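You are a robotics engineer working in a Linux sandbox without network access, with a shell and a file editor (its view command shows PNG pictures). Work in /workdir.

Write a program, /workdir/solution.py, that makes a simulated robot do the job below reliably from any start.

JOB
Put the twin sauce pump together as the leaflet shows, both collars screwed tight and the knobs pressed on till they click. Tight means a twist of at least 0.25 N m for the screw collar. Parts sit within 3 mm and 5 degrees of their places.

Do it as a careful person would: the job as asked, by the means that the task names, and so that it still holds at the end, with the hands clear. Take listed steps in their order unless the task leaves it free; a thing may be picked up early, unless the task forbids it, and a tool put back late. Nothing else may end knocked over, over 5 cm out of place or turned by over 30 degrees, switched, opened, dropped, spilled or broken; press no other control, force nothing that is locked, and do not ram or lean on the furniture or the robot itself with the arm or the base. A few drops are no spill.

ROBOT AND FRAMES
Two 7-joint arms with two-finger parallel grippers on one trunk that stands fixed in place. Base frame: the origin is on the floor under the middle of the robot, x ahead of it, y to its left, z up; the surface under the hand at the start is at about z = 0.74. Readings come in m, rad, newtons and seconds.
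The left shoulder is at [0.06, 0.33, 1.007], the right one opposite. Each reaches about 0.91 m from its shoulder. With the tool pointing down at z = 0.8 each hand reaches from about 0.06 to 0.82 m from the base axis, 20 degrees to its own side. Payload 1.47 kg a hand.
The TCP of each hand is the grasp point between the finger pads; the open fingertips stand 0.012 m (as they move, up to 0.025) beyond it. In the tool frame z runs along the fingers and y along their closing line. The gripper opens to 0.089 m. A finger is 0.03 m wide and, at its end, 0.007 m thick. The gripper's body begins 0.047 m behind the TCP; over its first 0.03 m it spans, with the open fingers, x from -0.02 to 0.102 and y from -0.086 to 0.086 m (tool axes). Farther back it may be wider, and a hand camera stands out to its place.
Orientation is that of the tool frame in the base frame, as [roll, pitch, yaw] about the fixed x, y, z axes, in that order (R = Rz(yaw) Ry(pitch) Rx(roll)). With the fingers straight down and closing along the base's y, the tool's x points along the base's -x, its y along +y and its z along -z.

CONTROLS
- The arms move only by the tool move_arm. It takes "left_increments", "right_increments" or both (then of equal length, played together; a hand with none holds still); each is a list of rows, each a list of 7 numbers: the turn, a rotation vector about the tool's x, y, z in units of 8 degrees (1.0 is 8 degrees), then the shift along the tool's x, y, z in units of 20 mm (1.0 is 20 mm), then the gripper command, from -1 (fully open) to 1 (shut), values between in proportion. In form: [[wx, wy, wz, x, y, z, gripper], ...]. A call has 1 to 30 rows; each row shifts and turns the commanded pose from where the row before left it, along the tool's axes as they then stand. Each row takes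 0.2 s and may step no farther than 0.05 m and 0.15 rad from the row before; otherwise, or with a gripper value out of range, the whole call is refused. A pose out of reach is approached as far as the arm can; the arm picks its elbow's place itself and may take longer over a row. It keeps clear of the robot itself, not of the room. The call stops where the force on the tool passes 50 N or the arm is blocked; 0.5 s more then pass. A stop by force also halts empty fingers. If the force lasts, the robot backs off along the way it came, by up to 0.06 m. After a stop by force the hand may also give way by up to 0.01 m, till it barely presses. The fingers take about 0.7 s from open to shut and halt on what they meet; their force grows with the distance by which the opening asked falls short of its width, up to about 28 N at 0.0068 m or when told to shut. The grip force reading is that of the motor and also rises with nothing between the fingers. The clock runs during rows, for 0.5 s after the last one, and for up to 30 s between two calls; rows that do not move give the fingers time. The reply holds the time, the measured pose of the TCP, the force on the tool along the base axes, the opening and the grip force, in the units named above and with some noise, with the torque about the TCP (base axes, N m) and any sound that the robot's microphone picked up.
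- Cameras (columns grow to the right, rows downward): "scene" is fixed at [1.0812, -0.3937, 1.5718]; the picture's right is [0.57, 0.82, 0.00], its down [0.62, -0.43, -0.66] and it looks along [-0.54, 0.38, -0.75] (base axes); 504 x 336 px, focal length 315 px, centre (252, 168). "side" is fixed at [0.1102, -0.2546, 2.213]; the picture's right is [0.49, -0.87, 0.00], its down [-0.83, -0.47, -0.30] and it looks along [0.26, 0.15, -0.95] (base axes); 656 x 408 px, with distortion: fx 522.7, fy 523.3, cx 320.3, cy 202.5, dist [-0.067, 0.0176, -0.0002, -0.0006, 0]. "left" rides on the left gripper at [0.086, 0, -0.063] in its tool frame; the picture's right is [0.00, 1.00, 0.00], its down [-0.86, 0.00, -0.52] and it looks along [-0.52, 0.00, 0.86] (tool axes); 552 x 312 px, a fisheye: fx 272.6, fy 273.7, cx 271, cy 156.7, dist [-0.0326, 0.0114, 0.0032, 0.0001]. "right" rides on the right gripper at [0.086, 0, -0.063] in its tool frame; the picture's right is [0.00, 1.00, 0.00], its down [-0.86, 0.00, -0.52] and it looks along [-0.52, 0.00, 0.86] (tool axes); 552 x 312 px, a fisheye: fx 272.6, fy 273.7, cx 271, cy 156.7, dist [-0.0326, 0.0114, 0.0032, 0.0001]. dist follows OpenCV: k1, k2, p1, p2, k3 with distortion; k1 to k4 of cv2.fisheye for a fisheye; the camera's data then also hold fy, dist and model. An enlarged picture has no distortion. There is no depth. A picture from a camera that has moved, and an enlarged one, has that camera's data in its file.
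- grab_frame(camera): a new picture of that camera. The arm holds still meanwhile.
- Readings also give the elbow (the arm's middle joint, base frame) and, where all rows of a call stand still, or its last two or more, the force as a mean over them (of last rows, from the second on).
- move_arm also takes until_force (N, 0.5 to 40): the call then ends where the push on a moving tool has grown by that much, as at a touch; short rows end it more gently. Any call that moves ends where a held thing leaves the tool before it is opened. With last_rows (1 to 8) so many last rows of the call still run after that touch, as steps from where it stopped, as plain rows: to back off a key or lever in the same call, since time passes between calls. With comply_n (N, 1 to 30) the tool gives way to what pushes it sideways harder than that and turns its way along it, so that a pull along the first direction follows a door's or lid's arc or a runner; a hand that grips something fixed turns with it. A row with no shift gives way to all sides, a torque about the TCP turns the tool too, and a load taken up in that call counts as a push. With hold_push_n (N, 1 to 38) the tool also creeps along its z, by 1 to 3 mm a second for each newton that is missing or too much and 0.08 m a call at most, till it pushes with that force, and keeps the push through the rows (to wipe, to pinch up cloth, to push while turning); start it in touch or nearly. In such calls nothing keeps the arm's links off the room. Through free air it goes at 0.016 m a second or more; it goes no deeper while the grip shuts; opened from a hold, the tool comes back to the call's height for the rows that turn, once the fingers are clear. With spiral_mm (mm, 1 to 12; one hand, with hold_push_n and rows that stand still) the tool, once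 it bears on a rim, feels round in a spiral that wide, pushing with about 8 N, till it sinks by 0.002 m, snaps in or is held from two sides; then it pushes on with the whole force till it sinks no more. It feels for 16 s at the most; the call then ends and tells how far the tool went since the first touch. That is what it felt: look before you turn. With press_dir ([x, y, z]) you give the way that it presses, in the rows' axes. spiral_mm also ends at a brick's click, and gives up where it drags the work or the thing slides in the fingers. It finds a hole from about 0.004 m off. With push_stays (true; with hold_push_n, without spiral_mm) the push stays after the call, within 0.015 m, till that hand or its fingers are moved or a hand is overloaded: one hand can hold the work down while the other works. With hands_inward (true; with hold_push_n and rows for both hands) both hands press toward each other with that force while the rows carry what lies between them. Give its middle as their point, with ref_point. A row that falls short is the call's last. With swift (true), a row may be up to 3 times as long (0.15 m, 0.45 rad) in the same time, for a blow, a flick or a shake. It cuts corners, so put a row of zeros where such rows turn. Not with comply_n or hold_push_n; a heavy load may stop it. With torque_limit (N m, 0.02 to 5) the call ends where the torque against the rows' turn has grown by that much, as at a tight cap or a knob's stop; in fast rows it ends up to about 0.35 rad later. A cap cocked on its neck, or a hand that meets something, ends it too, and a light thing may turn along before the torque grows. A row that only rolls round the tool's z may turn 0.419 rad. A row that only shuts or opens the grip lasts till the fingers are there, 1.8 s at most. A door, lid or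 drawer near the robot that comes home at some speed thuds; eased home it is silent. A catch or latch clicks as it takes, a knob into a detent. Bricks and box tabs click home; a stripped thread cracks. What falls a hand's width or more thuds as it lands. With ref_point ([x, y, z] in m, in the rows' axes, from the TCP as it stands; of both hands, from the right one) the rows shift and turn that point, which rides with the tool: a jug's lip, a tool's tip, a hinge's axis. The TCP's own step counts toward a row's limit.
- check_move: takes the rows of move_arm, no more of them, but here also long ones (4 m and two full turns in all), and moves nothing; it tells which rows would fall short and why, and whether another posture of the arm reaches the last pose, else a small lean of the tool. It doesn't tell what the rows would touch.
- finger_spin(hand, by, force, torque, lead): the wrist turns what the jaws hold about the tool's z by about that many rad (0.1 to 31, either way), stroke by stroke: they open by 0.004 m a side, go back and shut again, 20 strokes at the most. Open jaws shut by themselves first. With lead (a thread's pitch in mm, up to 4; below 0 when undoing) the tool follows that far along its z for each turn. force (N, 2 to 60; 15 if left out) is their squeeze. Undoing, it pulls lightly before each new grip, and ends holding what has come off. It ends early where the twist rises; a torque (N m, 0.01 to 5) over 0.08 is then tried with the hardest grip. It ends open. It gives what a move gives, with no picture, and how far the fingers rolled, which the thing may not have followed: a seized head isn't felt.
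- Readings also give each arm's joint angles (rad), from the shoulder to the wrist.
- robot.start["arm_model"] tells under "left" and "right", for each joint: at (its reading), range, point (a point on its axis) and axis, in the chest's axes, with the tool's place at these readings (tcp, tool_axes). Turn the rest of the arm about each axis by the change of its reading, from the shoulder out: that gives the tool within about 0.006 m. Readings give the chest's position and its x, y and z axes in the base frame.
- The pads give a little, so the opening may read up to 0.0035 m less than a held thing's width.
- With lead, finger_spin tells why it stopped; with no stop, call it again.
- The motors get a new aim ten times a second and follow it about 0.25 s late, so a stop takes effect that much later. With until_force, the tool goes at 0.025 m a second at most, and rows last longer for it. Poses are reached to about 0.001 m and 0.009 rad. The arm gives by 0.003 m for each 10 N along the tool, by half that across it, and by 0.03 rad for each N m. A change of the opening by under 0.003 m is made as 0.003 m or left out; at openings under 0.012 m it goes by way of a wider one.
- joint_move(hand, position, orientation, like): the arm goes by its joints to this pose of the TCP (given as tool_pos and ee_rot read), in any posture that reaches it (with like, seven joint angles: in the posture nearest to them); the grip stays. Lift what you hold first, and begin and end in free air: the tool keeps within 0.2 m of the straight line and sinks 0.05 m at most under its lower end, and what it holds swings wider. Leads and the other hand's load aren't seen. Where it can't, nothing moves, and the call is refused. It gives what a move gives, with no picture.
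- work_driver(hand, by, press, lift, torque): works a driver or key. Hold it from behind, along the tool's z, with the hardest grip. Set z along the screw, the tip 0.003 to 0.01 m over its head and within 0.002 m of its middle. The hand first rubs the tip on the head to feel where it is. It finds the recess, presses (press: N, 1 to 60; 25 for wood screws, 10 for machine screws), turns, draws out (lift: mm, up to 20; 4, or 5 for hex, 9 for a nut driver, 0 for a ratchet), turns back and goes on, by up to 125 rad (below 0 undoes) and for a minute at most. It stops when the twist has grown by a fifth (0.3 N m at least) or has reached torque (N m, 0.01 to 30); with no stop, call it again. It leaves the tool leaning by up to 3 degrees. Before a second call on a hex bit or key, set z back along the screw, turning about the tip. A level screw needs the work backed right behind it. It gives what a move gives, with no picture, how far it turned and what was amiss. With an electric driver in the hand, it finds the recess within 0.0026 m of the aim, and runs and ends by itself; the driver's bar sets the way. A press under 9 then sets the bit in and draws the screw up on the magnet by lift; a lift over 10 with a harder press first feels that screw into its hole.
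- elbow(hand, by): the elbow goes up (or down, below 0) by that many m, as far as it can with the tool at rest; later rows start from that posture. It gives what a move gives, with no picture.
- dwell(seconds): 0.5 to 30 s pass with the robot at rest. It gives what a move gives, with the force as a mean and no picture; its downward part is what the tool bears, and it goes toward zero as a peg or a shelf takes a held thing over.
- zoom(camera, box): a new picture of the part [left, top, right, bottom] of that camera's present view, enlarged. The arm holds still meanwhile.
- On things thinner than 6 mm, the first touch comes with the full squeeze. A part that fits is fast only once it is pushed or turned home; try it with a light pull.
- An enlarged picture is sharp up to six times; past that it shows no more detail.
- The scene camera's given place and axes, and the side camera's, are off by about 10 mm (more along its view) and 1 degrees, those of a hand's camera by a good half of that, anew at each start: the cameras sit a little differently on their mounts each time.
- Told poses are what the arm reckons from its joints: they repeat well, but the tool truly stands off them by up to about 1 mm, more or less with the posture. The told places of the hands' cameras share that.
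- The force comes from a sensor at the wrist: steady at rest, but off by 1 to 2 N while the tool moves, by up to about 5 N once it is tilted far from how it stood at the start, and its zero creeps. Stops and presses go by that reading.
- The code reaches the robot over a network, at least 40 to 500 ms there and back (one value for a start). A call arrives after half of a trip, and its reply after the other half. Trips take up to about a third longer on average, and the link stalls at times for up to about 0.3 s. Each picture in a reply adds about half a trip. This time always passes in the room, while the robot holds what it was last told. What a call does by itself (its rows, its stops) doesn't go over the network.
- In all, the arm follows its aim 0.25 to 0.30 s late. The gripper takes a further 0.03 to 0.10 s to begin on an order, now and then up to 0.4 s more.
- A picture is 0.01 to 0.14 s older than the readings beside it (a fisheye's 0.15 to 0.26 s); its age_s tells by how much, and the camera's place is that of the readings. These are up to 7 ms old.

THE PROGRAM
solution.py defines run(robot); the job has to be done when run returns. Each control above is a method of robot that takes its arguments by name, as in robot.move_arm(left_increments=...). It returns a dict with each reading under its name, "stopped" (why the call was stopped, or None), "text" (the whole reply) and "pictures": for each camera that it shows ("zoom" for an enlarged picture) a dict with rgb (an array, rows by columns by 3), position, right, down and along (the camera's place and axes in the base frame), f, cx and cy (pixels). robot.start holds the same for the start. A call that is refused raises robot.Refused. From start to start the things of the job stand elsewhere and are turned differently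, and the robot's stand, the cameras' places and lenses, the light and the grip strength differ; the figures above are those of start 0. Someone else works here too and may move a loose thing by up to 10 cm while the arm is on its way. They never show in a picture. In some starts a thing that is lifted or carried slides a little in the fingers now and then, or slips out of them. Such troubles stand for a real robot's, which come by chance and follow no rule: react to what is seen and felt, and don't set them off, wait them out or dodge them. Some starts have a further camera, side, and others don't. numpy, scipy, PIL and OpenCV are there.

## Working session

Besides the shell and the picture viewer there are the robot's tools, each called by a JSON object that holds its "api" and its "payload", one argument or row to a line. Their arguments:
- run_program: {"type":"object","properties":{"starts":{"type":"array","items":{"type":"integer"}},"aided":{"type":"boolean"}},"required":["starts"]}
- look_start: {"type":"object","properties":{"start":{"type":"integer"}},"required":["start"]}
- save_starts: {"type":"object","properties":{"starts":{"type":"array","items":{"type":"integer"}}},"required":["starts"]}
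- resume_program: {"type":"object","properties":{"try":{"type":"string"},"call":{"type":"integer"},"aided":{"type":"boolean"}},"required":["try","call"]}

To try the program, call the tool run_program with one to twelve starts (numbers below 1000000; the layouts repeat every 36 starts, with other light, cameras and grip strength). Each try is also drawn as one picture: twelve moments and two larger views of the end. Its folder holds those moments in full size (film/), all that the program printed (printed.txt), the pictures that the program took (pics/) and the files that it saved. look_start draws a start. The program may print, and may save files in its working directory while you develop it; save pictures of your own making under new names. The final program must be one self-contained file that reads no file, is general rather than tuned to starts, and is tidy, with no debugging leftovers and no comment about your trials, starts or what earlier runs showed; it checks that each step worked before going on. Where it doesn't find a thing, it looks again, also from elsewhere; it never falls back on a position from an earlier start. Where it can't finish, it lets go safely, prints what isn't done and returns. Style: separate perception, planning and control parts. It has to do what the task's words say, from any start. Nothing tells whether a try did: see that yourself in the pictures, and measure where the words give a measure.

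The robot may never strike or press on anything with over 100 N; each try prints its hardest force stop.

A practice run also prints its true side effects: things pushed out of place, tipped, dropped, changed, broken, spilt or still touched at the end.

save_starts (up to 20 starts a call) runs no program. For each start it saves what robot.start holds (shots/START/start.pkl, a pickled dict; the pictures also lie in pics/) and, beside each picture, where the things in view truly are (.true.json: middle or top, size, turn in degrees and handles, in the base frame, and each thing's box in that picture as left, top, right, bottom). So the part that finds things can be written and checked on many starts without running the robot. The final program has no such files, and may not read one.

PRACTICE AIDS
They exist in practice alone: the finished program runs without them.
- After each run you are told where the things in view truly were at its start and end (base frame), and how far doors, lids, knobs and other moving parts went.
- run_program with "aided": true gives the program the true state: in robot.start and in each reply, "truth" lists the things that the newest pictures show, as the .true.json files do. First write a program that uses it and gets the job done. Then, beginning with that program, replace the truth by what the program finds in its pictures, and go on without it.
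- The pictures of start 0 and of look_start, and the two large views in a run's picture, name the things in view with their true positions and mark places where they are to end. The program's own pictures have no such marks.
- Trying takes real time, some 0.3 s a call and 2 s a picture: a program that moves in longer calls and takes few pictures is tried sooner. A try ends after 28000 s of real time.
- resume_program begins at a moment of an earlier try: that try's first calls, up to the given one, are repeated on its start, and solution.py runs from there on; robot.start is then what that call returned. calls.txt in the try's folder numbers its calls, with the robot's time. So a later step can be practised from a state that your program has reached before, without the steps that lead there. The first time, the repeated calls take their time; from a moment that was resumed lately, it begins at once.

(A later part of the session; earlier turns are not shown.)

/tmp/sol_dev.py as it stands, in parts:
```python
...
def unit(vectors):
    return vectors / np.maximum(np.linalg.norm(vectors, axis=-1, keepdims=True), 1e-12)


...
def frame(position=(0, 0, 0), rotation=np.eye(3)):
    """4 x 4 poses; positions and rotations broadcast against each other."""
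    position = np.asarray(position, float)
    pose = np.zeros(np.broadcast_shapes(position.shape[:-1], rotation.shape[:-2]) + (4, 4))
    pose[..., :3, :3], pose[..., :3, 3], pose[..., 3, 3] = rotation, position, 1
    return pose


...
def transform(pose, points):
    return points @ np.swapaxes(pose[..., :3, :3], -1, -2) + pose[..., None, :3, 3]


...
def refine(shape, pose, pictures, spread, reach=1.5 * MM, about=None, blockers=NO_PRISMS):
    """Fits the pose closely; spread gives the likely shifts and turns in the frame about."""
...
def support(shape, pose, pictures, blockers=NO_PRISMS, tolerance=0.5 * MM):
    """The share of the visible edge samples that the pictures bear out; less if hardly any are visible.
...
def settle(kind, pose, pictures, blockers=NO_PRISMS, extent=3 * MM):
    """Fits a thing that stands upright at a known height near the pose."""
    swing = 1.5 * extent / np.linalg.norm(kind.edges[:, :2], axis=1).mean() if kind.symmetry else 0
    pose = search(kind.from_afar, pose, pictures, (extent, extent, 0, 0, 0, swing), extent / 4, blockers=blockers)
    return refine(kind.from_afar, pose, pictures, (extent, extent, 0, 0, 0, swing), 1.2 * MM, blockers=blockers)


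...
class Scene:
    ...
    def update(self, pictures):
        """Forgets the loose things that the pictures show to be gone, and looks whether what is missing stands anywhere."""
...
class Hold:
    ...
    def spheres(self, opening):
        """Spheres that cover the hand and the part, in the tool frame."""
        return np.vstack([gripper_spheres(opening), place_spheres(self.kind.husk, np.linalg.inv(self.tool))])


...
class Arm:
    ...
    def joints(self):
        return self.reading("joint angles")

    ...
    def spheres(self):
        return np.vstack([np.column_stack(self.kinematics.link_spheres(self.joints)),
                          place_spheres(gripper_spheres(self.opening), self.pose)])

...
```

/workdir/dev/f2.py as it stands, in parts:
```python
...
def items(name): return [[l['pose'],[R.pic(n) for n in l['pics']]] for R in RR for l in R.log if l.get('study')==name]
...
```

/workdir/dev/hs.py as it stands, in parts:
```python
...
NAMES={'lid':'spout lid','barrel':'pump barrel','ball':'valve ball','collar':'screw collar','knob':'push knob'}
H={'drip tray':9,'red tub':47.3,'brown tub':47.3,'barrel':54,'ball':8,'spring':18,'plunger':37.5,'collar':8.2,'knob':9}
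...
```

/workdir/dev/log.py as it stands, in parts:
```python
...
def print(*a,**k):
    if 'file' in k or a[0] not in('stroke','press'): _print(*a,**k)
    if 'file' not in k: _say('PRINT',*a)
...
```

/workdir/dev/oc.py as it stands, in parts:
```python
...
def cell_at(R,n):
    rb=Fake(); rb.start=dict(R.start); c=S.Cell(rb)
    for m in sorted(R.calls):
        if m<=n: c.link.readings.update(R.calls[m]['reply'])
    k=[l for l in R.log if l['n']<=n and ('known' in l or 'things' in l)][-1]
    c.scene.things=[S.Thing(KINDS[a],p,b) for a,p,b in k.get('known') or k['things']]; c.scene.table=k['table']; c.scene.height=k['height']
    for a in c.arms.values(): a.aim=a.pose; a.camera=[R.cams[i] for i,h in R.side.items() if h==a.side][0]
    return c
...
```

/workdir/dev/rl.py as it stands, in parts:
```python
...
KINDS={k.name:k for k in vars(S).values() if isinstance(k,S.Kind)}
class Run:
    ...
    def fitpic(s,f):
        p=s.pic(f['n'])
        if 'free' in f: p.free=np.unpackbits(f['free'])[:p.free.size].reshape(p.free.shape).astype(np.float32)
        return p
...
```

View /workdir/v/m.png

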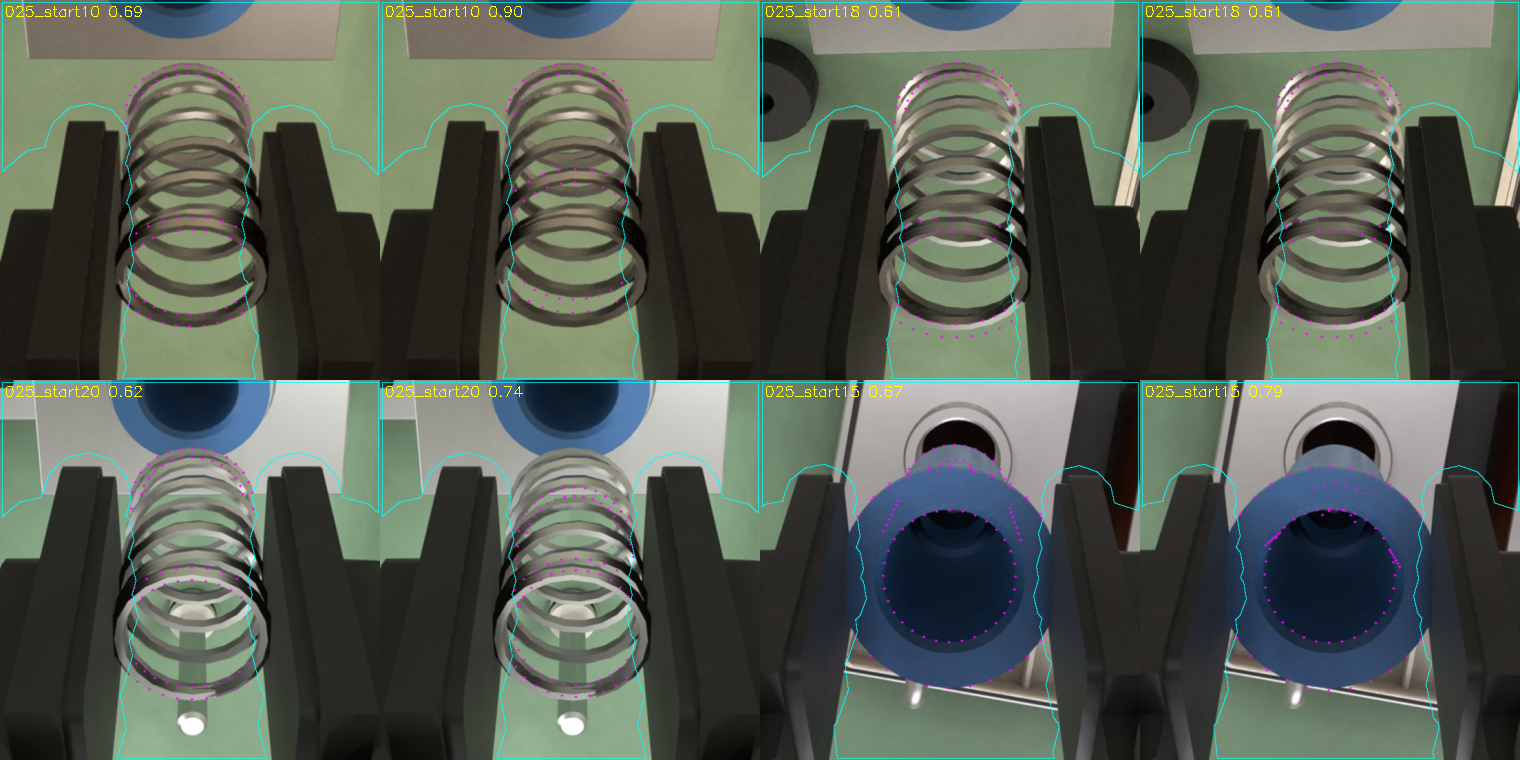

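```bash
cd /workdir/dev; export OMP_NUM_THREADS=1 OPENBLAS_NUM_THREADS=1; cat > cl.py <<'E'
"least link clearance to wall / other arm per run"
from oc import *
import sys
for d in sorted(glob.glob(f'/workdir/runs/{sys.argv[1]}_start*/log.pkl')):
    R=Run(d.split('/')[-2]); c=cell_at(R,80); W=[];O=[];SW=[]; wall=c.scene.table[1,1]
    for n in sorted(R.calls):
        c.link.readings.update(R.calls[n]['reply'])
        if R.calls[n]['call']=='zoom': continue
        a,b=(x.spheres() for x in c.arms.values()); W.append((wall-(a[:,1]+a[:,3]).max(),n))
        A,B=a[:10],b; O.append((min((S.cdist(p[:10,:3],q[:,:3])-p[:10,3:]-q[:,3]).min() for p,q in((a,b),(b,a))),n))
        SW.append((max(abs(x.joints[4]) for x in c.arms.values()),n))
    print(d.split('/')[-2],'wall %.3f@%d'%min(W),'arms %.3f@%d'%min(O),'j5 %.2f@%d'%max(SW))
E
python3 cl.py 025; cat > cs.py <<'E'
"confirm errors against truth for z spreads"
from hs import *
E={}
for d in sorted(glob.glob('/workdir/runs/02[45]_start*/log.pkl')):
    R=Run(d.split('/')[-2])
    for f in R.fits:
        if f['fit']=='confirm' and f['kind'] in H and f['ok'] and not f['assembled'] and not f['round']:
            k=KINDS[f['kind']]; c=lambda p:S.transform(p,np.array([[0,0,H[f['kind']]/1000]]))[0]
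            T=[np.array(t['centre']) for t in R.calls[f['n']]['reply'].get('truth') or [] if t['name']==NAMES.get(f['kind'],f['kind']) and np.linalg.norm(t['centre']-c(f['pose']))<.006]
            if not T: continue
            p=R.fitpic(f); x=S.unit((p.eye-T[0])*(1,1,0)); B=np.array([x,np.cross(S.UP,x),S.UP]); row=[f['prior'],f['pose']]
            fits=[S.settle(k,f['prior'],[p],f['blockers'],e*.001) for e in(2,6)]
            fits=[S.refine(k.standing,q,[p],(.001,.001,0,0,0,0),.002,S.frame(q[:3,3]),f['blockers']) for q in fits]
            row.append(max(fits,key=lambda q:S.support(k.standing,q,[p],f['blockers'],.0008)))
            E.setdefault(f['kind'],[]).append([B@(c(q)-T[0])*1000 for q in row])
for k,L in E.items():
    L=np.array(L); print(k,len(L),*['| %s %s max %.1f'%(L[:,i].mean(0).round(1),L[:,i].std(0).round(1),np.abs(L[:,i,:2]).max()) for i in range(3)])
E
python3 cs.py
```

```text
025_start0 wall 0.041@319 arms 0.115@70 j5 0.45@12
025_start10 wall 0.053@777 arms 0.120@463 j5 0.93@785
025_start11 wall 0.052@1 arms 0.084@209 j5 0.73@172
025_start12 wall 0.031@1 arms 0.122@251 j5 1.53@410
025_start15 wall 0.035@1 arms 0.105@406 j5 1.26@370
025_start18 wall 0.021@1 arms 0.088@505 j5 0.43@13
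025_start20 wall 0.023@208 arms 0.156@33 j5 0.75@597
025_start3 wall 0.047@406 arms 0.095@360 j5 0.66@238
025_start6 wall 0.100@1 arms 0.106@93 j5 0.47@49
025_start9 wall 0.030@276 arms 0.108@43 j5 1.01@282
drip tray 14 | [ 0.1 -0.4  0. ] [0.5 0.5 0.3] max 1.4 | [-0.1  0.1  0.3] [0.5 0.3 0.3] max 1.4 | [-0.2  0.1  0. ] [0.5 0.3 0.3] max 1.1
red tub 12 | [-0.1 -0.1  0.3] [0.6 0.8 0.3] max 2.0 | [-0.3  0.1  0.6] [0.4 0.6 0.3] max 0.9 | [-0.4  0.1  0.3] [0.4 0.5 0.3] max 0.9
brown tub 12 | [0.1 0.1 0.3] [0.4 0.7 0.3] max 1.3 | [-0.3 -0.   0.5] [0.6 0.5 0.7] max 1.3 | [-0.4 -0.1  0.3] [0.7 0.7 0.3] max 2.0
barrel 23 | [ 0.2  0.2 -0. ] [0.5 0.5 0.3] max 1.4 | [0.1 0.1 0.4] [0.5 0.4 0.4] max 1.0 | [-0.1  0.1 -0. ] [0.6 0.4 0.3] max 1.4
ball 20 | [ 0.  -0.1  1. ] [0.6 0.5 0.3] max 1.4 | [-0.2 -0.1  0.5] [0.5 0.4 0.5] max 1.2 | [ 0.1 -0.1  1. ] [0.5 0.4 0.3] max 1.3
spring 25 | [ 0.1  0.1 -0. ] [0.9 0.7 0.3] max 2.4 | [-0.2 -0.1 -0.3] [0.9 0.5 0.9] max 1.8 | [-0.1 -0.1 -0. ] [0.6 0.5 0.3] max 1.4
plunger 24 | [0.1 0.1 0.6] [0.4 0.5 0.3] max 1.0 | [ 0.1 -0.1  0.9] [0.5 0.4 0.6] max 1.0 | [-0.1 -0.1  0.6] [0.5 0.4 0.3] max 1.2
collar 8 | [0.1 0.3 0.1] [0.8 0.4 0.3] max 1.3 | [-0.   0.1  0.8] [0.2 0.3 0.4] max 0.5 | [-0.5  0.2  0.1] [0.2 0.3 0.3] max 0.8
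knob 10 | [ 0.2 -0.3 -0.1] [0.8 0.4 0.3] max 1.7 | [ 0.1 -0.2  0.2] [0.4 0.2 0.5] max 0.7 | [-0.1 -0.3 -0.1] [0.5 0.2 0.3] max 0.8
```

```bash
cd /workdir; wc -l src/*.py; cat src/a_geometry.py src/b_robot.py src/c_things.py
```

```text
   144 src/a_geometry.py
   107 src/b_robot.py
   385 src/c_things.py
   122 src/d_picture.py
   150 src/e_fit.py
   122 src/f_find.py
   155 src/f_findany.py
   143 src/g_scene.py
   140 src/h_motion.py
   186 src/i_grasp.py
    95 src/j_relay.py
   112 src/k_control.py
    67 src/l_cell.py
   320 src/m_skills.py
   118 src/n_job.py
  2366 total
"""Puts the twin sauce pump together with two arms, guided by the hand cameras.

The parts of this file: geometry, models, perception, planning, control and the job.
Lengths are in m and angles in rad, except in the models' drawings, which are in mm.
"""
import contextlib
import functools
import itertools
from dataclasses import dataclass, replace

import cv2
import numpy as np
from scipy.sparse.csgraph import dijkstra
from scipy.spatial import ConvexHull
from scipy.spatial.distance import cdist
from scipy.spatial.transform import Rotation


class Trouble(Exception):
    """A step did not go as planned."""


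class NoRoute(Trouble):
    """An arm cannot get to a posture through free air."""


# ======================================================================================
# Geometry
# ======================================================================================

MM = 0.001
DEG = np.pi / 180
AHEAD, LEFT, UP = np.eye(3)


def unit(vectors):
    return vectors / np.maximum(np.linalg.norm(vectors, axis=-1, keepdims=True), 1e-12)


def wrap(angle, period=2 * np.pi):
    return (angle + period / 2) % period - period / 2


def turn(axis, angle):
    """Rotation matrices about one unit axis, for an angle or an array of them."""
    cross = np.cross(np.eye(3), axis)
    angle = np.asarray(angle, float)[..., None, None]
    return np.eye(3) + np.sin(angle) * cross + (1 - np.cos(angle)) * (cross @ cross)


def ring_round(axis, count):
    """Unit vectors at right angles to the axis."""
    first = unit(np.cross(axis, np.eye(3)[np.abs(axis).argmin()]))
    angles = np.linspace(0, 2 * np.pi, count, endpoint=False)[:, None]
    return np.cos(angles) * first + np.sin(angles) * np.cross(unit(axis), first)


def axes_round(axis):
    """A rotation whose z lies along the axis."""
    return np.c_[ring_round(axis, 4)[:2].T, unit(axis)]


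def sphere_round(count):
    """Unit vectors spread evenly over all directions."""
    z, angles = np.linspace(-1, 1, 2 * count + 1)[1::2], 2.39996 * np.arange(count)
    return np.c_[np.sqrt(1 - z ** 2) * np.cos(angles), np.sqrt(1 - z ** 2) * np.sin(angles), z]


def frame(position=(0, 0, 0), rotation=np.eye(3)):
    """4 x 4 poses; positions and rotations broadcast against each other."""
    position = np.asarray(position, float)
    pose = np.zeros(np.broadcast_shapes(position.shape[:-1], rotation.shape[:-2]) + (4, 4))
    pose[..., :3, :3], pose[..., :3, 3], pose[..., 3, 3] = rotation, position, 1
    return pose


def upright(position=(0, 0, 0), yaw=0.0):
    return frame(position, turn(UP, yaw))


def raised(pose, height):
    return frame(np.multiply.outer(height, UP)) @ pose


def transform(pose, points):
    return points @ np.swapaxes(pose[..., :3, :3], -1, -2) + pose[..., None, :3, 3]


def yaw_of(pose):
    return np.arctan2(pose[..., 1, 0], pose[..., 0, 0])


def tilt_of(pose):
    return np.arccos(np.clip(pose[..., 2, 2], -1, 1))


def rotation_vector(matrix):
    return Rotation.from_matrix(matrix).as_rotvec()


def rotation_matrix(vector):
    return Rotation.from_rotvec(vector).as_matrix()


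def pointing_down(yaw, lean):
    """Tool orientation: at yaw 0 the camera is on the -x side; a positive lean lifts the camera."""
    return turn(UP, yaw) @ np.diag([-1.0, 1.0, -1.0]) @ turn(LEFT, lean)


def place_prisms(prisms, pose):
    """Prisms are rows of x, y, yaw, half length, half width, rounding and top; they reach down without end."""
    placed = np.array(prisms, float).reshape(-1, 7)
    placed[:, :2] = placed[:, :2] @ turn(UP, yaw_of(pose))[:2, :2].T + pose[:2, 3]
    placed[:, 2] += yaw_of(pose)
    placed[:, 6] += pose[2, 3]
    return placed


def prism_distance(prisms, points):
    """Signed distance from each point to the nearest of the prisms."""
    points = np.asarray(points, np.float32)
    nearest = np.full(points.shape[:-1], np.inf, np.float32)
    for x, y, yaw, length, width, rounding, top in np.asarray(prisms, np.float32):
        dx, dy = points[..., 0] - x, points[..., 1] - y
        along = np.abs(dx * np.cos(yaw) + dy * np.sin(yaw)) - length
        across = np.abs(dy * np.cos(yaw) - dx * np.sin(yaw)) - width
        nearest = np.minimum(nearest, corner_distance(corner_distance(along, across) - rounding, points[..., 2] - top))
    return nearest


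def polygon_distance(corners, points):
    """Signed distance from points in a plane to a polygon."""
    sides, offsets = np.roll(corners, -1, axis=0) - corners, points[..., None, :] - corners
    along = np.clip((offsets * sides).sum(-1) / (sides ** 2).sum(-1), 0, 1)
    distance = np.sqrt(((offsets - along[..., None] * sides) ** 2).sum(-1).min(-1))
    level = (offsets[..., 1] >= 0) != (offsets[..., 1] >= sides[:, 1])
    before = (offsets[..., 0] * sides[:, 1] < offsets[..., 1] * sides[:, 0]) == (sides[:, 1] > 0)
    return np.where((level & before).sum(-1) % 2, -distance, distance)


def corner_distance(a, b):
    return np.sqrt(np.maximum(a, 0) ** 2 + np.maximum(b, 0) ** 2) + np.minimum(np.maximum(a, b), 0)


# ======================================================================================
# Models: the robot
# ======================================================================================

FULL_OPENING = 0.089
CAMERA_PITCH = 31 * DEG
CAMERA_POSE = frame((0.086, 0.0, -0.063), turn(LEFT, -CAMERA_PITCH) @ turn(UP, 90 * DEG))


def fingertip(opening):
    """How far the fingertips stand beyond the TCP; they swing forward as the jaws close."""
    return np.sqrt(0.055 ** 2 - (opening / 2 - 0.009) ** 2) - 0.030


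def gripper_spheres(opening):
    """Rows of x, y, z and radius that cover the hand, in the tool frame."""
    half, tip = opening / 2 / MM, fingertip(opening) / MM
    finger = [(x, half + 3.5, tip - 3, 4) for x in (-11.5, -4, 4, 11.5)]
    finger += [(x, half + 7, tip - back, 7.5) for x in (-8, 0, 8) for back in (13, 24, 35)]
    finger += [(0, half + 14, tip - 49, 14), (0, half + 28, tip - 62, 12), (0, half + 40, tip - 72, 12),
               (0, half / 2 + 30, tip - 85, 18), (0, half / 2 + 14, tip - 68, 15)]
    fingers = [(x, side * y, z, radius) for x, y, z, radius in finger for side in (-1, 1)]
    body = [(0, y, -72, 25) for y in (-32, 0, 32)] + [(0, y, -110, 35) for y in (-22, 22)]
    body += [(0, 0, -155, 45), (0, 0, -205, 45), (0, 0, -255, 48), (-45, 0, -100, 23), (-45, 0, -120, 20)]
    camera = [(90, 0, -70, 20), (88, 0, -92, 22), (58, 0, -115, 18)]
    return np.array(fingers + body + camera) * MM


def place_spheres(spheres, pose):
    return np.c_[transform(pose, spheres[:, :3]), spheres[:, 3]]


class Kinematics:
    """Forward and inverse kinematics of one arm, for whole arrays of postures at once."""

    def __init__(self, start, side):
        model, chest = start["arm_model"][side], np.array(start["chest position"])
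        self.outward = 1 if side == "left" else -1
        self.reference = np.array(model["at"])
        self.limits = np.array(model["range"])
        self.points = np.array(model["point"]) + chest
        self.axes = unit(np.array(model["axis"]))
        self.tool = frame(np.array(model["tcp"]) + chest, Rotation.from_matrix(np.array(model["tool_axes"]).T).as_matrix())
        self.shoulder = self.points[0]
        self.span = np.linalg.norm(np.diff(self.points[[0, 3, 4]], axis=0), axis=1).sum()

    def forward(self, joints):
        """A point on each joint's axis, the axes and the tool's pose."""
        rotation = np.broadcast_to(np.eye(3), joints.shape[:-1] + (3, 3))
        shift, points, axes = 0.0, [], []
        for point, axis, angle in zip(self.points, self.axes, np.moveaxis(joints - self.reference, -1, 0)):
            points.append(rotation @ point + shift)
            axes.append(rotation @ axis)
            rotation = rotation @ turn(axis, angle)
            shift = points[-1] - rotation @ point
        return np.stack(points, -2), np.stack(axes, -2), frame(shift, rotation) @ self.tool

    def inverse(self, poses, swivel):
        """Joint angles for the poses, with the elbow swung inward by swivel, and whether each was reached."""
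        swivel = np.broadcast_to(swivel, len(poses))[:, None]
        offset = poses[:, :3, 3] - self.shoulder
        bearing = np.arctan2(offset[:, 1], offset[:, 0])
        joints = np.tile([0, 0.3, 0, 1.6, 0, 1.2, 0], (len(poses), 1))
        joints[:, 0] = -self.outward * bearing
        joints[:, 6] = wrap(self.outward * (yaw_of(poses) - bearing))
        for _ in range(16):
            points, axes, tool = self.forward(joints)
            reach = unit(points[:, 4] - self.shoulder)
            level = unit(np.cross(UP, reach))
            normal = level * np.cos(swivel) + self.outward * np.cross(reach, level) * np.sin(swivel)
            error = np.c_[poses[:, :3, 3] - tool[:, :3, 3],
                          0.3 * rotation_vector(poses[:, :3, :3] @ tool[:, :3, :3].transpose(0, 2, 1)),
                          0.3 * ((self.shoulder - points[:, 3]) * normal).sum(1)]
            elbow = (np.cross(axes, points[:, 3:4] - points) * normal[:, None]).sum(2) * (np.arange(7) < 3)
            jacobian = np.dstack([np.cross(axes, tool[:, None, :3, 3] - points), 0.3 * axes, 0.3 * elbow])
            damped = jacobian @ jacobian.transpose(0, 2, 1) + 1e-4 * np.eye(7)
            step = np.linalg.solve(damped, jacobian @ error[..., None])[..., 0]
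            joints = joints + step * np.minimum(1, 0.5 / (np.abs(step).max(1, keepdims=True) + 1e-12))
            joints[:, 6] = wrap(joints[:, 6])
        twisted = np.cos(joints[:, 2]) < 0  # The shoulder gives the same posture with its first and third joint half a turn round.
        joints[:, :3] = wrap(np.where(twisted[:, None], joints[:, :3] * (1, -1, 1) + (np.pi, 0, np.pi), joints[:, :3]))
        return joints, (np.linalg.norm(error[:, :6], axis=1) < 0.5 * MM) & (self.slack(joints) > 0.05)

    def slack(self, joints):
        """The least angle that is left to any joint's limit."""
        return np.minimum(joints - self.limits[:, 0], self.limits[:, 1] - joints).min(-1)

    def stretch(self, poses):
        """How much farther the wrist could get from the shoulder at these poses, at best."""
        axis = poses[..., :3, 2]
        offset = poses[..., :3, 3] - 0.247 * axis - self.shoulder
        along = (offset * axis).sum(-1)
        return self.span - np.hypot(along, np.linalg.norm(np.cross(offset, axis), axis=-1) - 0.076)

    def link_spheres(self, joints):
        """Centres and radii of spheres that cover the upper arm, the forearm and the wrist."""
        points, axes, _ = self.forward(joints)
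        shoulder, upper, elbow, wrist = (points[..., i, :] for i in (0, 2, 3, 4))
        forearm = axes[..., 4, :] * np.sign(((elbow - wrist) * axes[..., 4, :]).sum(-1, keepdims=True))
        elbow_side, wrist_side = self.outward * axes[..., 3, :], self.outward * axes[..., 5, :]
        spheres = [((shoulder + upper) / 2, 0.055), (upper - 0.2 * (upper - shoulder), 0.055), (elbow, 0.055),
                   (elbow + 0.06 * elbow_side, 0.05), (wrist + 0.31 * forearm + 0.04 * elbow_side, 0.05),
                   (wrist + 0.23 * forearm, 0.05), (wrist + 0.15 * forearm, 0.05),
                   (wrist + 0.07 * forearm + 0.04 * wrist_side, 0.05), (wrist, 0.05), (wrist + 0.06 * wrist_side, 0.045)]
        return np.stack([centre for centre, _ in spheres], -2), np.array([radius for _, radius in spheres])


# ======================================================================================
# Models: the things on the table, drawn in mm with the origin at the middle of the foot
# ======================================================================================
# An edge sample is a row of: point (3), tangent (3), facing (3), swell (1).
# It shows only while its facing does not point toward the camera.
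# A swell moves the point sideways onto the outline of a round body.

def line(start, end, facing=(0, 0, 0), swell=0.0, count=None):
    start, end = np.array([start, end]) * MM
    count = count or int(np.clip(np.linalg.norm(end - start) / (6 * MM), 1, 16))
    return np.c_[start + np.linspace(0.08, 0.92, count)[:, None] * (end - start),
                 np.tile([*unit(end - start), *facing, swell * MM], (count, 1))]


def rectangle(length, width, z, facing=0, x=0, y=0, rounding=0.0):
    """Half length and half width; facing is 1 to show the far side, -1 the near side, 0 both."""
    corners = np.array([(-1, -1, 0), (1, -1, 0), (1, 1, 0), (-1, 1, 0)]) * (length, width, 0) + (x, y, z)
    return np.vstack([line(start, end, facing * np.cross(unit(end - start), UP), facing * rounding)
                      for start, end in zip(corners, np.roll(corners, -1, axis=0))])


def ring(radius, z, facing=0, x=0, count=32):
    outward = ring_round(UP, count)
    return np.c_[(radius * outward + (x, 0, z)) * MM, np.cross(UP, outward), facing * outward, np.zeros(count)]


def shaft(radius, start, end, count=None):
    return np.vstack([line(start, end, swell=side * radius, count=count) for side in (-1, 1)])


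def hoop(radius, z, wire, facing=0):
    edges = np.vstack([ring(radius, z, facing)] * 2)
    edges[:, 9] = np.repeat([wire, -wire], len(edges) // 2) * MM
    return edges


def globe(radius, z):
    return np.array([[0, 0, z * MM, *tangent, 0, 0, 0, radius * MM] for tangent in ring_round(UP, 32)])


def box(length, width, top, x=0, y=0):
    return np.array([x, y, 0, length, width, 0, top]) * MM


def post(radius, top, x=0, y=0):
    return np.array([x, y, 0, 0, 0, radius, top]) * MM


def coil(radius, bottom, top, turns, wire):
    angles = np.linspace(0, 2 * np.pi * turns, 20 * turns)
    path = np.c_[radius * np.cos(angles), radius * np.sin(angles), np.linspace(bottom, top, len(angles))] * MM
    return np.vstack([np.c_[path, unit(np.gradient(path, axis=0)), np.tile((0, 0, 0, side * wire * MM), (len(path), 1))] for side in (-1, 1)])


INSIDE = -100  # The offset of a profile's corners that lie on no surface.


class Body:
    """A solid: an anticlockwise profile of offsets and heights, swept round a rectangle of half length and half width."""

    def __init__(self, *profile, length=0, width=0, pose=np.eye(4)):
        self.profile, self.core, self.pose = np.array(profile) * MM, np.array([length, width]) * MM, pose
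        sides = np.diff(self.profile, axis=0, prepend=self.profile[-1:], append=self.profile[:1])
        sharp = (unit(sides[1:]) * unit(sides[:-1])).sum(1) < 0.5
        contours = [(rectangle(length + offset, width + offset, z) if length else ring(offset, z, count=int(np.clip(1.3 * offset, 12, 32))), crease)
                    for (offset, z), crease in zip(profile, sharp) if offset != INSIDE]
< truncated lines 335-340 >
...]

    def distance(self, points):
        local = transform(np.linalg.inv(self.pose), points)
        offset = corner_distance(*np.moveaxis(np.abs(local[..., :2]) - self.core, -1, 0))
        return polygon_distance(self.profile.astype(np.float32), np.stack([offset, local[..., 2]], -1).astype(np.float32))


def solid(offset, bottom, top, **placing):
    return Body((INSIDE, bottom), (offset, bottom), (offset, top), (INSIDE, top), **placing)


def tube(inner, outer, bottom, top, **placing):
    return Body((inner, bottom), (outer, bottom), (outer, top), (inner, top), **placing)


def basin(length, width, top):
    return Body((INSIDE, 0), (3.3, 0), (5, 1.7), (5, top), (2.15, top), (2.15, 4), (1.15, 3), (INSIDE, 3), length=length - 5, width=width - 5)


def body_distance(bodies, points):
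    return np.min([body.distance(points) for body in bodies], 0)


class Shape:
    """Edge samples. Those of bodies show where nothing hides them, and where they are a crease or an outline."""
    BEHIND, BEFORE = np.array([1.2, 2.5, 4]) * MM, -np.r_[1.2, 2.5, 4:110:2] * MM

    def __init__(self, edges=None, bodies=()):
        self.edges, self.bodies = np.vstack([body.edges for body in bodies]) if bodies else edges, bodies
        self.usual_count = len(self.seen_from(np.array([0.1, 0.2, 0.3]))[0])

    def seen_from(self, eye):
        """The points and tangents that show."""
        rays = unit(self.edges[:, :3] - eye)
        points = self.edges[:, :3] + self.edges[:, 9:] * unit(np.cross(self.edges[:, 3:6], rays))
        shown = (rays * self.edges[:, 6:9]).sum(1) >= 0

        def clear(chosen, steps):
            return body_distance(self.bodies, points[chosen] + steps[:, None, None] * rays[chosen]).min(0) > -0.35 * MM

        if self.bodies:
            shown = np.concatenate([body.creases for body in self.bodies]) | clear(shown, self.BEHIND)
            shown &= body_distance(self.bodies, points) < 0.3 * MM
            for steps in np.split(self.BEFORE, [2]):
                shown[shown] = clear(shown, steps)
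        return points[shown], self.edges[shown, 3:6]


@dataclass(frozen=True, eq=False)
class Kind:
    """What a kind of thing looks like and the room it takes. Its edges and prisms hold while it stands upright."""
    name: str
    edges: np.ndarray
    prisms: list
    skin: np.ndarray  # Samples that show its colour from any side.
    colour: tuple  # Against the table's: log red to green, log blue to green, least and most log brightness.
    symmetry: int = 0  # Turns about the vertical that leave it the same; 0 if it is round.
    details: tuple = ()  # Edges that are clear only from near by.
    bodies: tuple = ()  # For the parts that may fall.
    wire: np.ndarray = None  # The edges of a part that is seen through.

    def from_afar(self):
        return Shape(self.edges)

    def standing(self):
        return Shape(np.vstack([self.edges, *self.details]))

    def all_round(self):
        return Shape(bodies=self.bodies) if self.wire is None else Shape(self.wire)

    def hull(self):
        return np.vstack([self.edges[:, :3], underside(self)[:, :3]])

    def husk(self):
        """Points over its outside, as spheres without size."""
        return np.vstack([underside(self), np.c_[self.rim, 0 * self.rim[:, 0]][::len(self.rim) // 40 + 1]])

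    def rim(self):
        return np.vstack([body.rim for body in self.bodies])

    def steady_sides(self):
        """The directions that may point down while it lies on a level top."""
        planes = ConvexHull(self.rim - self.flesh.mean(0)).equations
        feet = -planes[:, :3] * planes[:, 3:]
        return planes[(feet @ planes[:, :3].T + planes[:, 3]).max(1) < 0.02 * MM, :3]

    def middle(self):
        return (self.bodies[0].rim.min(0) + self.bodies[0].rim.max(0)) / 2

    def radius(self):
        return np.linalg.norm(self.rim - self.middle, axis=1).max()

    def flesh(self):
        """Points spread through its bodies."""
        points = np.random.default_rng(0).uniform(self.hull.min(0), self.hull.max(0), (6000, 3))
        return points[body_distance(self.bodies, points) < -0.5 * MM][:120]


TABLE_HEIGHT = 0.74
GREY, BLACK = (0.18, 0.16, -0.5, 0.7), (0.18, 0.18, -1.2, -0.4)
STAND = Kind(
    "stand", symmetry=1, colour=BLACK, skin=rectangle(108, 49, 44, y=42.7),
    edges=np.vstack([rectangle(115, 55, 44, y=42.7), rectangle(115, 55, 12, -1, y=42.7),
                     *(rectangle(43.4, 43.4, z, facing, x, 42.7) for x in (-60, 60) for z, facing in ((44, 0), (12, 1))),
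                     *(rectangle(108.2, 35.1, z, facing, y=-63.7) for z, facing in ((17, 1), (12, -1))),
                     *(rectangle(101.2, 28.5, z, facing, y=-63.7) for z, facing in ((17, -1), (12, 1)))]),
    prisms=[box(125, 102.5, 12), box(115, 55, 44, y=42.7), box(108, 35, 17, y=-63.7)])
LEAFLET = Kind(
    "leaflet", symmetry=1, colour=(0.2, 0.1, -0.2, 0.9), skin=line((3, -200, 10), (3, 200, 10)),
    edges=np.vstack([line((0, -210, 5), (0, 210, 5), count=40),
                     *(line((0, y, 5), end) for y in (-210, 210) for end in ((120, y, 4), (100, y, 178)))]),
    prisms=[box(95 - 7.5 * i, 211, 31 + 26 * i, x=95 + 7.5 * i) for i in range(10)])
RACK = Kind(
    "rack", symmetry=1, colour=GREY, skin=rectangle(70, 17, 22, x=102),
    edges=np.vstack([rectangle(79.7, 21.6, 22.4, 1, x=102.2), ring(12, 22.4, -1, 50, 16), ring(12, 22.4, -1, 100, 16),
                     ring(7.7, 22.4, -1, 157.2, 12), line((-17.9, -21.6, 5), (-17.9, 21.6, 5))]),
    prisms=[box(100, 21.6, 5.2, x=82), box(79.7, 21.6, 22.5, x=102.2), post(7.5, 21)])
TRAY_RIBS = range(-75, 76, 25)
TRAY = Kind(
    "drip tray", symmetry=2, colour=GREY, skin=np.vstack([rectangle(80, 12, 10), line((-90, 0, 10), (90, 0, 10))]),
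    edges=np.vstack([rectangle(100, 27, 17.8, 1), rectangle(97.3, 24.3, 18, -1), rectangle(98, 25, 2, -1, rounding=2)]),
    details=tuple(line((x + side, -20, 11.7), (x + side, 20, 11.7), count=3) for x in TRAY_RIBS for side in (-1.4, 1.4)),
    prisms=[box(100, 27, 18)],
    bodies=(basin(100, 27, 18), *(solid(0, 3, 11.7, length=1.4, width=24.2, pose=frame((x * MM, 0, 0))) for x in TRAY_RIBS)))
RED_TUB = Kind(
    "red tub", symmetry=4, colour=(1.27, -0.21, -1.9, -0.5), skin=rectangle(40, 40, 75),
    edges=np.vstack([rectangle(41.9, 41.9, 94.6), rectangle(39.05, 39.05, 94.6), rectangle(39, 39, 3, -1, rounding=3)]),
    prisms=[*(box(1.5, 42, 95, x=x) for x in (-40.5, 40.5)), *(box(42, 1.5, 95, y=y) for y in (-40.5, 40.5))],
    bodies=(basin(42, 42, 94.7),))
BROWN_TUB = replace(RED_TUB, name="brown tub", colour=(0.5, -0.13, -2.0, -0.5))
LID = Kind(
    "lid", symmetry=1, colour=GREY, skin=np.vstack([rectangle(35, 35, 6), line((0, -50, 17), (0, -105, 17), count=16)]),
    edges=np.vstack([rectangle(43.9, 43.9, 8), rectangle(44, 44, 5, -1), ring(20, 33), ring(16.1, 32.6),
                     shaft(4, (0, -45, 16.5), (0, -100, 16.5))]),
    prisms=[box(44, 44, 8), post(21, 33), box(4.2, 47, 21.5, y=-66)],
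    bodies=(solid(0, 5, 8, length=44, width=44), tube(0, 3, 0, 5, length=35.5, width=35.5),
            Body((16.2, 5), (20.2, 8), (20.2, 32.8), (16.2, 32.8)), solid(4, 20, 110, pose=frame((0, 0, 16.5 * MM), turn(AHEAD, 90 * DEG)))))
BARREL = Kind(
    "barrel", colour=(-0.18, 0.51, -0.8, 0.4), skin=ring(15.5, 106),
    edges=np.vstack([ring(19, 108), ring(11.5, 106.6), ring(19, 105, -1), shaft(14.8, (0, 0, 38), (0, 0, 80)),
                     ring(15, 34.7, -1), ring(6.5, 0, -1, count=16)]),
    prisms=[post(19.1, 108)],
    bodies=(Body((4, 0), (6.5, 0), (6.5, 24.5), (14.9, 34.7), (14.9, 105), (19, 105), (19, 108), (11.8, 108), (11.8, 40), (4, 35)),))
BALL = Kind(
    "ball", colour=(0.15, 0.16, -1.2, -0.1), skin=ring(4.5, 8), edges=globe(7.95, 7.9), wire=globe(7.95, 7.9),
    prisms=[post(8, 16)], bodies=(Body((INSIDE, 0), (3.3, 0), (8, 4.7), (8, 11.3), (3.3, 16), (INSIDE, 16)),))
SPRING = Kind(
    "spring", colour=(0.14, 0.14, -0.8, 0.5), skin=np.vstack([ring(9.5, z, count=12) for z in (10, 20, 30)]),
    edges=np.vstack([hoop(9.7, 35.2, 0.8), hoop(9.7, 1, 0.8, -1), shaft(10.4, (0, 0, 0), (0, 0, 36))]),
    wire=np.vstack([hoop(9.7, 0.8, 0.8), coil(9.7, 0.8, 35.2, 5, 0.8), hoop(9.7, 35.2, 0.8)]),
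    prisms=[post(10.5, 36)], bodies=(tube(8, 10.5, 0, 36),))
SPRING_END_FOR_END = frame((0, 0, 36 * MM), turn(AHEAD, np.pi))
PLUNGER = Kind(
    "plunger", colour=GREY, skin=np.vstack([ring(8.5, 12, count=12), ring(2, 74, count=8)]),
    edges=np.vstack([ring(11, 12), ring(10.9, 1, -1), ring(11, 5, -1), ring(11, 7.9, -1),
                     ring(6, 73.6, -1, count=24), ring(4.5, 75.1, count=24), shaft(6, (0, 0, 22), (0, 0, 72))]),
    prisms=[post(11, 12.5), post(6, 75.5)], bodies=(solid(6, 2, 75), solid(11, 0, 5), solid(11, 7.9, 12.2)))
COLLAR = Kind(
    "collar", colour=BLACK, skin=ring(16, 12),
    edges=np.vstack([ring(24.1, 16.6), ring(24.8, 0, -1), ring(7.15, 16.6, count=24)]),
    prisms=[post(25, 17)], bodies=(Body((22, 0), (24.7, 0), (24.7, 16.4), (7.15, 16.4), (7.15, 14), (22, 14)),))
KNOB = Kind(
    "knob", colour=(0.34, -0.8, -0.3, 0.7), skin=ring(9, 12),
    edges=np.vstack([ring(17, 14), ring(16.9, 0, -1), ring(13, 18)]),
    prisms=[post(17, 18.5)], bodies=(Body((6.3, 0), (17, 0), (17, 14), (13, 18), (INSIDE, 18), (INSIDE, 10), (6.3, 10)),))


@dataclass(eq=False)
class Thing:
    kind: Kind
    pose: np.ndarray
    assembled: bool = False

    @property
    def position(self):
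        return self.pose[:3, 3]

    @property
    def middle(self):
        return transform(self.pose, self.kind.middle[None])[0]

    @property
    def foot(self):
        """The height of its lowest point."""
        return transform(self.pose, self.kind.rim)[:, 2].min()

    @property
    def stands(self):
        return tilt_of(self.pose) < 4 * DEG

    @property
    def shape(self):
        return self.kind.standing if self.stands else self.kind.all_round

    @property
    def prisms(self):
        if self.stands:
            return place_prisms(self.kind.prisms, self.pose)
        rims = [transform(self.pose, body.rim).astype(np.float32) for body in self.kind.bodies]
        covers = [(*cv2.minAreaRect(rim[:, :2].copy()), rim[:, 2].max()) for rim in rims]
        return np.array([(*centre, angle * DEG, size[0] / 2, size[1] / 2, 0, top) for centre, size, angle, top in covers])

    @property
    def hull(self):
        return transform(self.pose, self.kind.hull)


def underside(kind):
    """Points over the kind's foot, as spheres without size."""
    spheres = []
    for x, y, _, length, width, rounding, _ in kind.prisms:
        xs, ys = (np.linspace(-half, half, int(np.ceil(half / (12 * MM))) + 1) for half in (length, width))
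        rim = rounding * ring_round(UP, 8)[:, :2] if rounding else np.zeros((1, 2))
        spheres += [(x + a + c, y + b + d, 0, 0) for a, b, (c, d) in itertools.product(xs, ys, rim)]
    return np.array(spheres)


def prisms_of(things):
    return np.vstack([np.zeros((0, 7)), *(thing.prisms for thing in things)])


# ======================================================================================
# Models: how the parts are held and where they go
# ======================================================================================

@dataclass(frozen=True)
class Handling:
    width: float  # Between the pads.
    lowest: float  # The fingertips stay this far over the part's foot.
    release: float  # The hand takes it down to this height over its seat.
    entry: float  # From this height over its seat on, it is within what it goes into.
    narrows: tuple = ()  # At these heights it may catch.
    sites: tuple = ((0.0, 0.0, 0.0),)  # The x, y and heading of the grip on the part.


def handling_in_mm(width, lowest, release, entry, *narrows, **rest):
    return Handling(width * MM, lowest * MM, release * MM, entry * MM, tuple(height * MM for height in narrows), **rest)


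TUB_WALLS = tuple((x * MM, y * MM, 0.0) for x in (0, -12, 12) for y in (-40.5, 40.5))
LID_HEADINGS = tuple((0.0, 0.0, (side + off) * DEG) for side in (-90, 90) for off in range(-30, 31, 10))
HANDLING = {
    TRAY: handling_in_mm(54, 7.5, 0, 5, 5, 0),
    RED_TUB: handling_in_mm(3, 68, 0, 32, 32, 0, sites=TUB_WALLS),
    BROWN_TUB: handling_in_mm(3, 68, 0, 32, 32, 0, sites=TUB_WALLS),
    LID: handling_in_mm(42, 11, 0, 5, 5, 0, sites=LID_HEADINGS),
    BARREL: handling_in_mm(37, 96, 11.5, 105, 76),
    BALL: handling_in_mm(16, 1, 74.5, 73),
    SPRING: handling_in_mm(21, 19, 39.5, 56, 56),
    PLUNGER: handling_in_mm(11.5, 48, 1, 21, 20),
    COLLAR: handling_in_mm(50, 3, 6.8, 69, 55.5, 12, 6.8),
    KNOB: handling_in_mm(33.6, 2.5, 1.5, 9.5, 9.5, 1.5),
}


# Where a part that has fallen can be taken: the middle between the pads, their closing line and the width.
TUB_PINCHES = (((0, 0, 35), LEFT, 84), ((0, 40.5, 86), LEFT, 3))
PINCHES = {
    TRAY: (((38, 0, 9), LEFT, 54), ((38, 18, 9), UP, 18), ((38, -18, 9), UP, 18)),
    RED_TUB: TUB_PINCHES,
    BROWN_TUB: TUB_PINCHES,
    LID: (((0, -68, 16.5), AHEAD, 8), ((0, -90, 16.5), AHEAD, 8), ((0, -68, 16.5), UP, 8),
          ((34, 0, 4), UP, 8), ((-34, 0, 4), UP, 8), ((0, 34, 4), UP, 8)),
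    BARREL: (((0, 0, 58), LEFT, 29.6),),
    BALL: (((0, 0, 8), LEFT, 16),),
    SPRING: (((0, 0, 7), LEFT, 21),),
    PLUNGER: (((0, 0, 29), LEFT, 11.7), ((0, 0, 6), LEFT, 22)),
    COLLAR: (((0, 0, 8), LEFT, 50),),
    KNOB: (((0, 0, 7), LEFT, 33.8),),
}


@dataclass(eq=False)
class Seat:
    """The place of one part, told from the part that it is lined up with."""
    kind: Kind
    base: "Seat"
    offset: tuple
    guide: "Seat" = None  # A part that it slides down along.
    thing: Thing = None

    @property
    def bases(self):
        return [seat.thing for seat in (self.base, self.guide) if seat]

    @property
    def pose(self):
        return self.base.thing.pose @ frame(np.multiply(self.offset, MM))


def leaflet_steps(stand):
    """The leaflet's steps in their order, each a list of seats."""
    base = Seat(STAND, None, (0, 0, 0), thing=stand)
    tubs = [Seat(RED_TUB, base, (-60, 42.7, 12)), Seat(BROWN_TUB, base, (60, 42.7, 12))]
    lids = [Seat(LID, tub, (0, 0, 89.6)) for tub in tubs]
    barrels = [Seat(BARREL, lid, (0, 0, -72.4)) for lid in lids]
    balls, springs, plungers = ([Seat(kind, barrel, (0, 0, z)) for barrel in barrels]
                                for kind, z in ((BALL, 35), (SPRING, 52), (PLUNGER, 87.5)))
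    collars = [Seat(COLLAR, lid, (0, 0, 21.1), guide=plunger) for lid, plunger in zip(lids, plungers)]
    knobs = [Seat(KNOB, plunger, (0, 0, 66)) for plunger in plungers]
    return [[Seat(TRAY, base, (0, -63.7, 12))], tubs, lids, barrels, balls, springs, plungers, collars, knobs]
```

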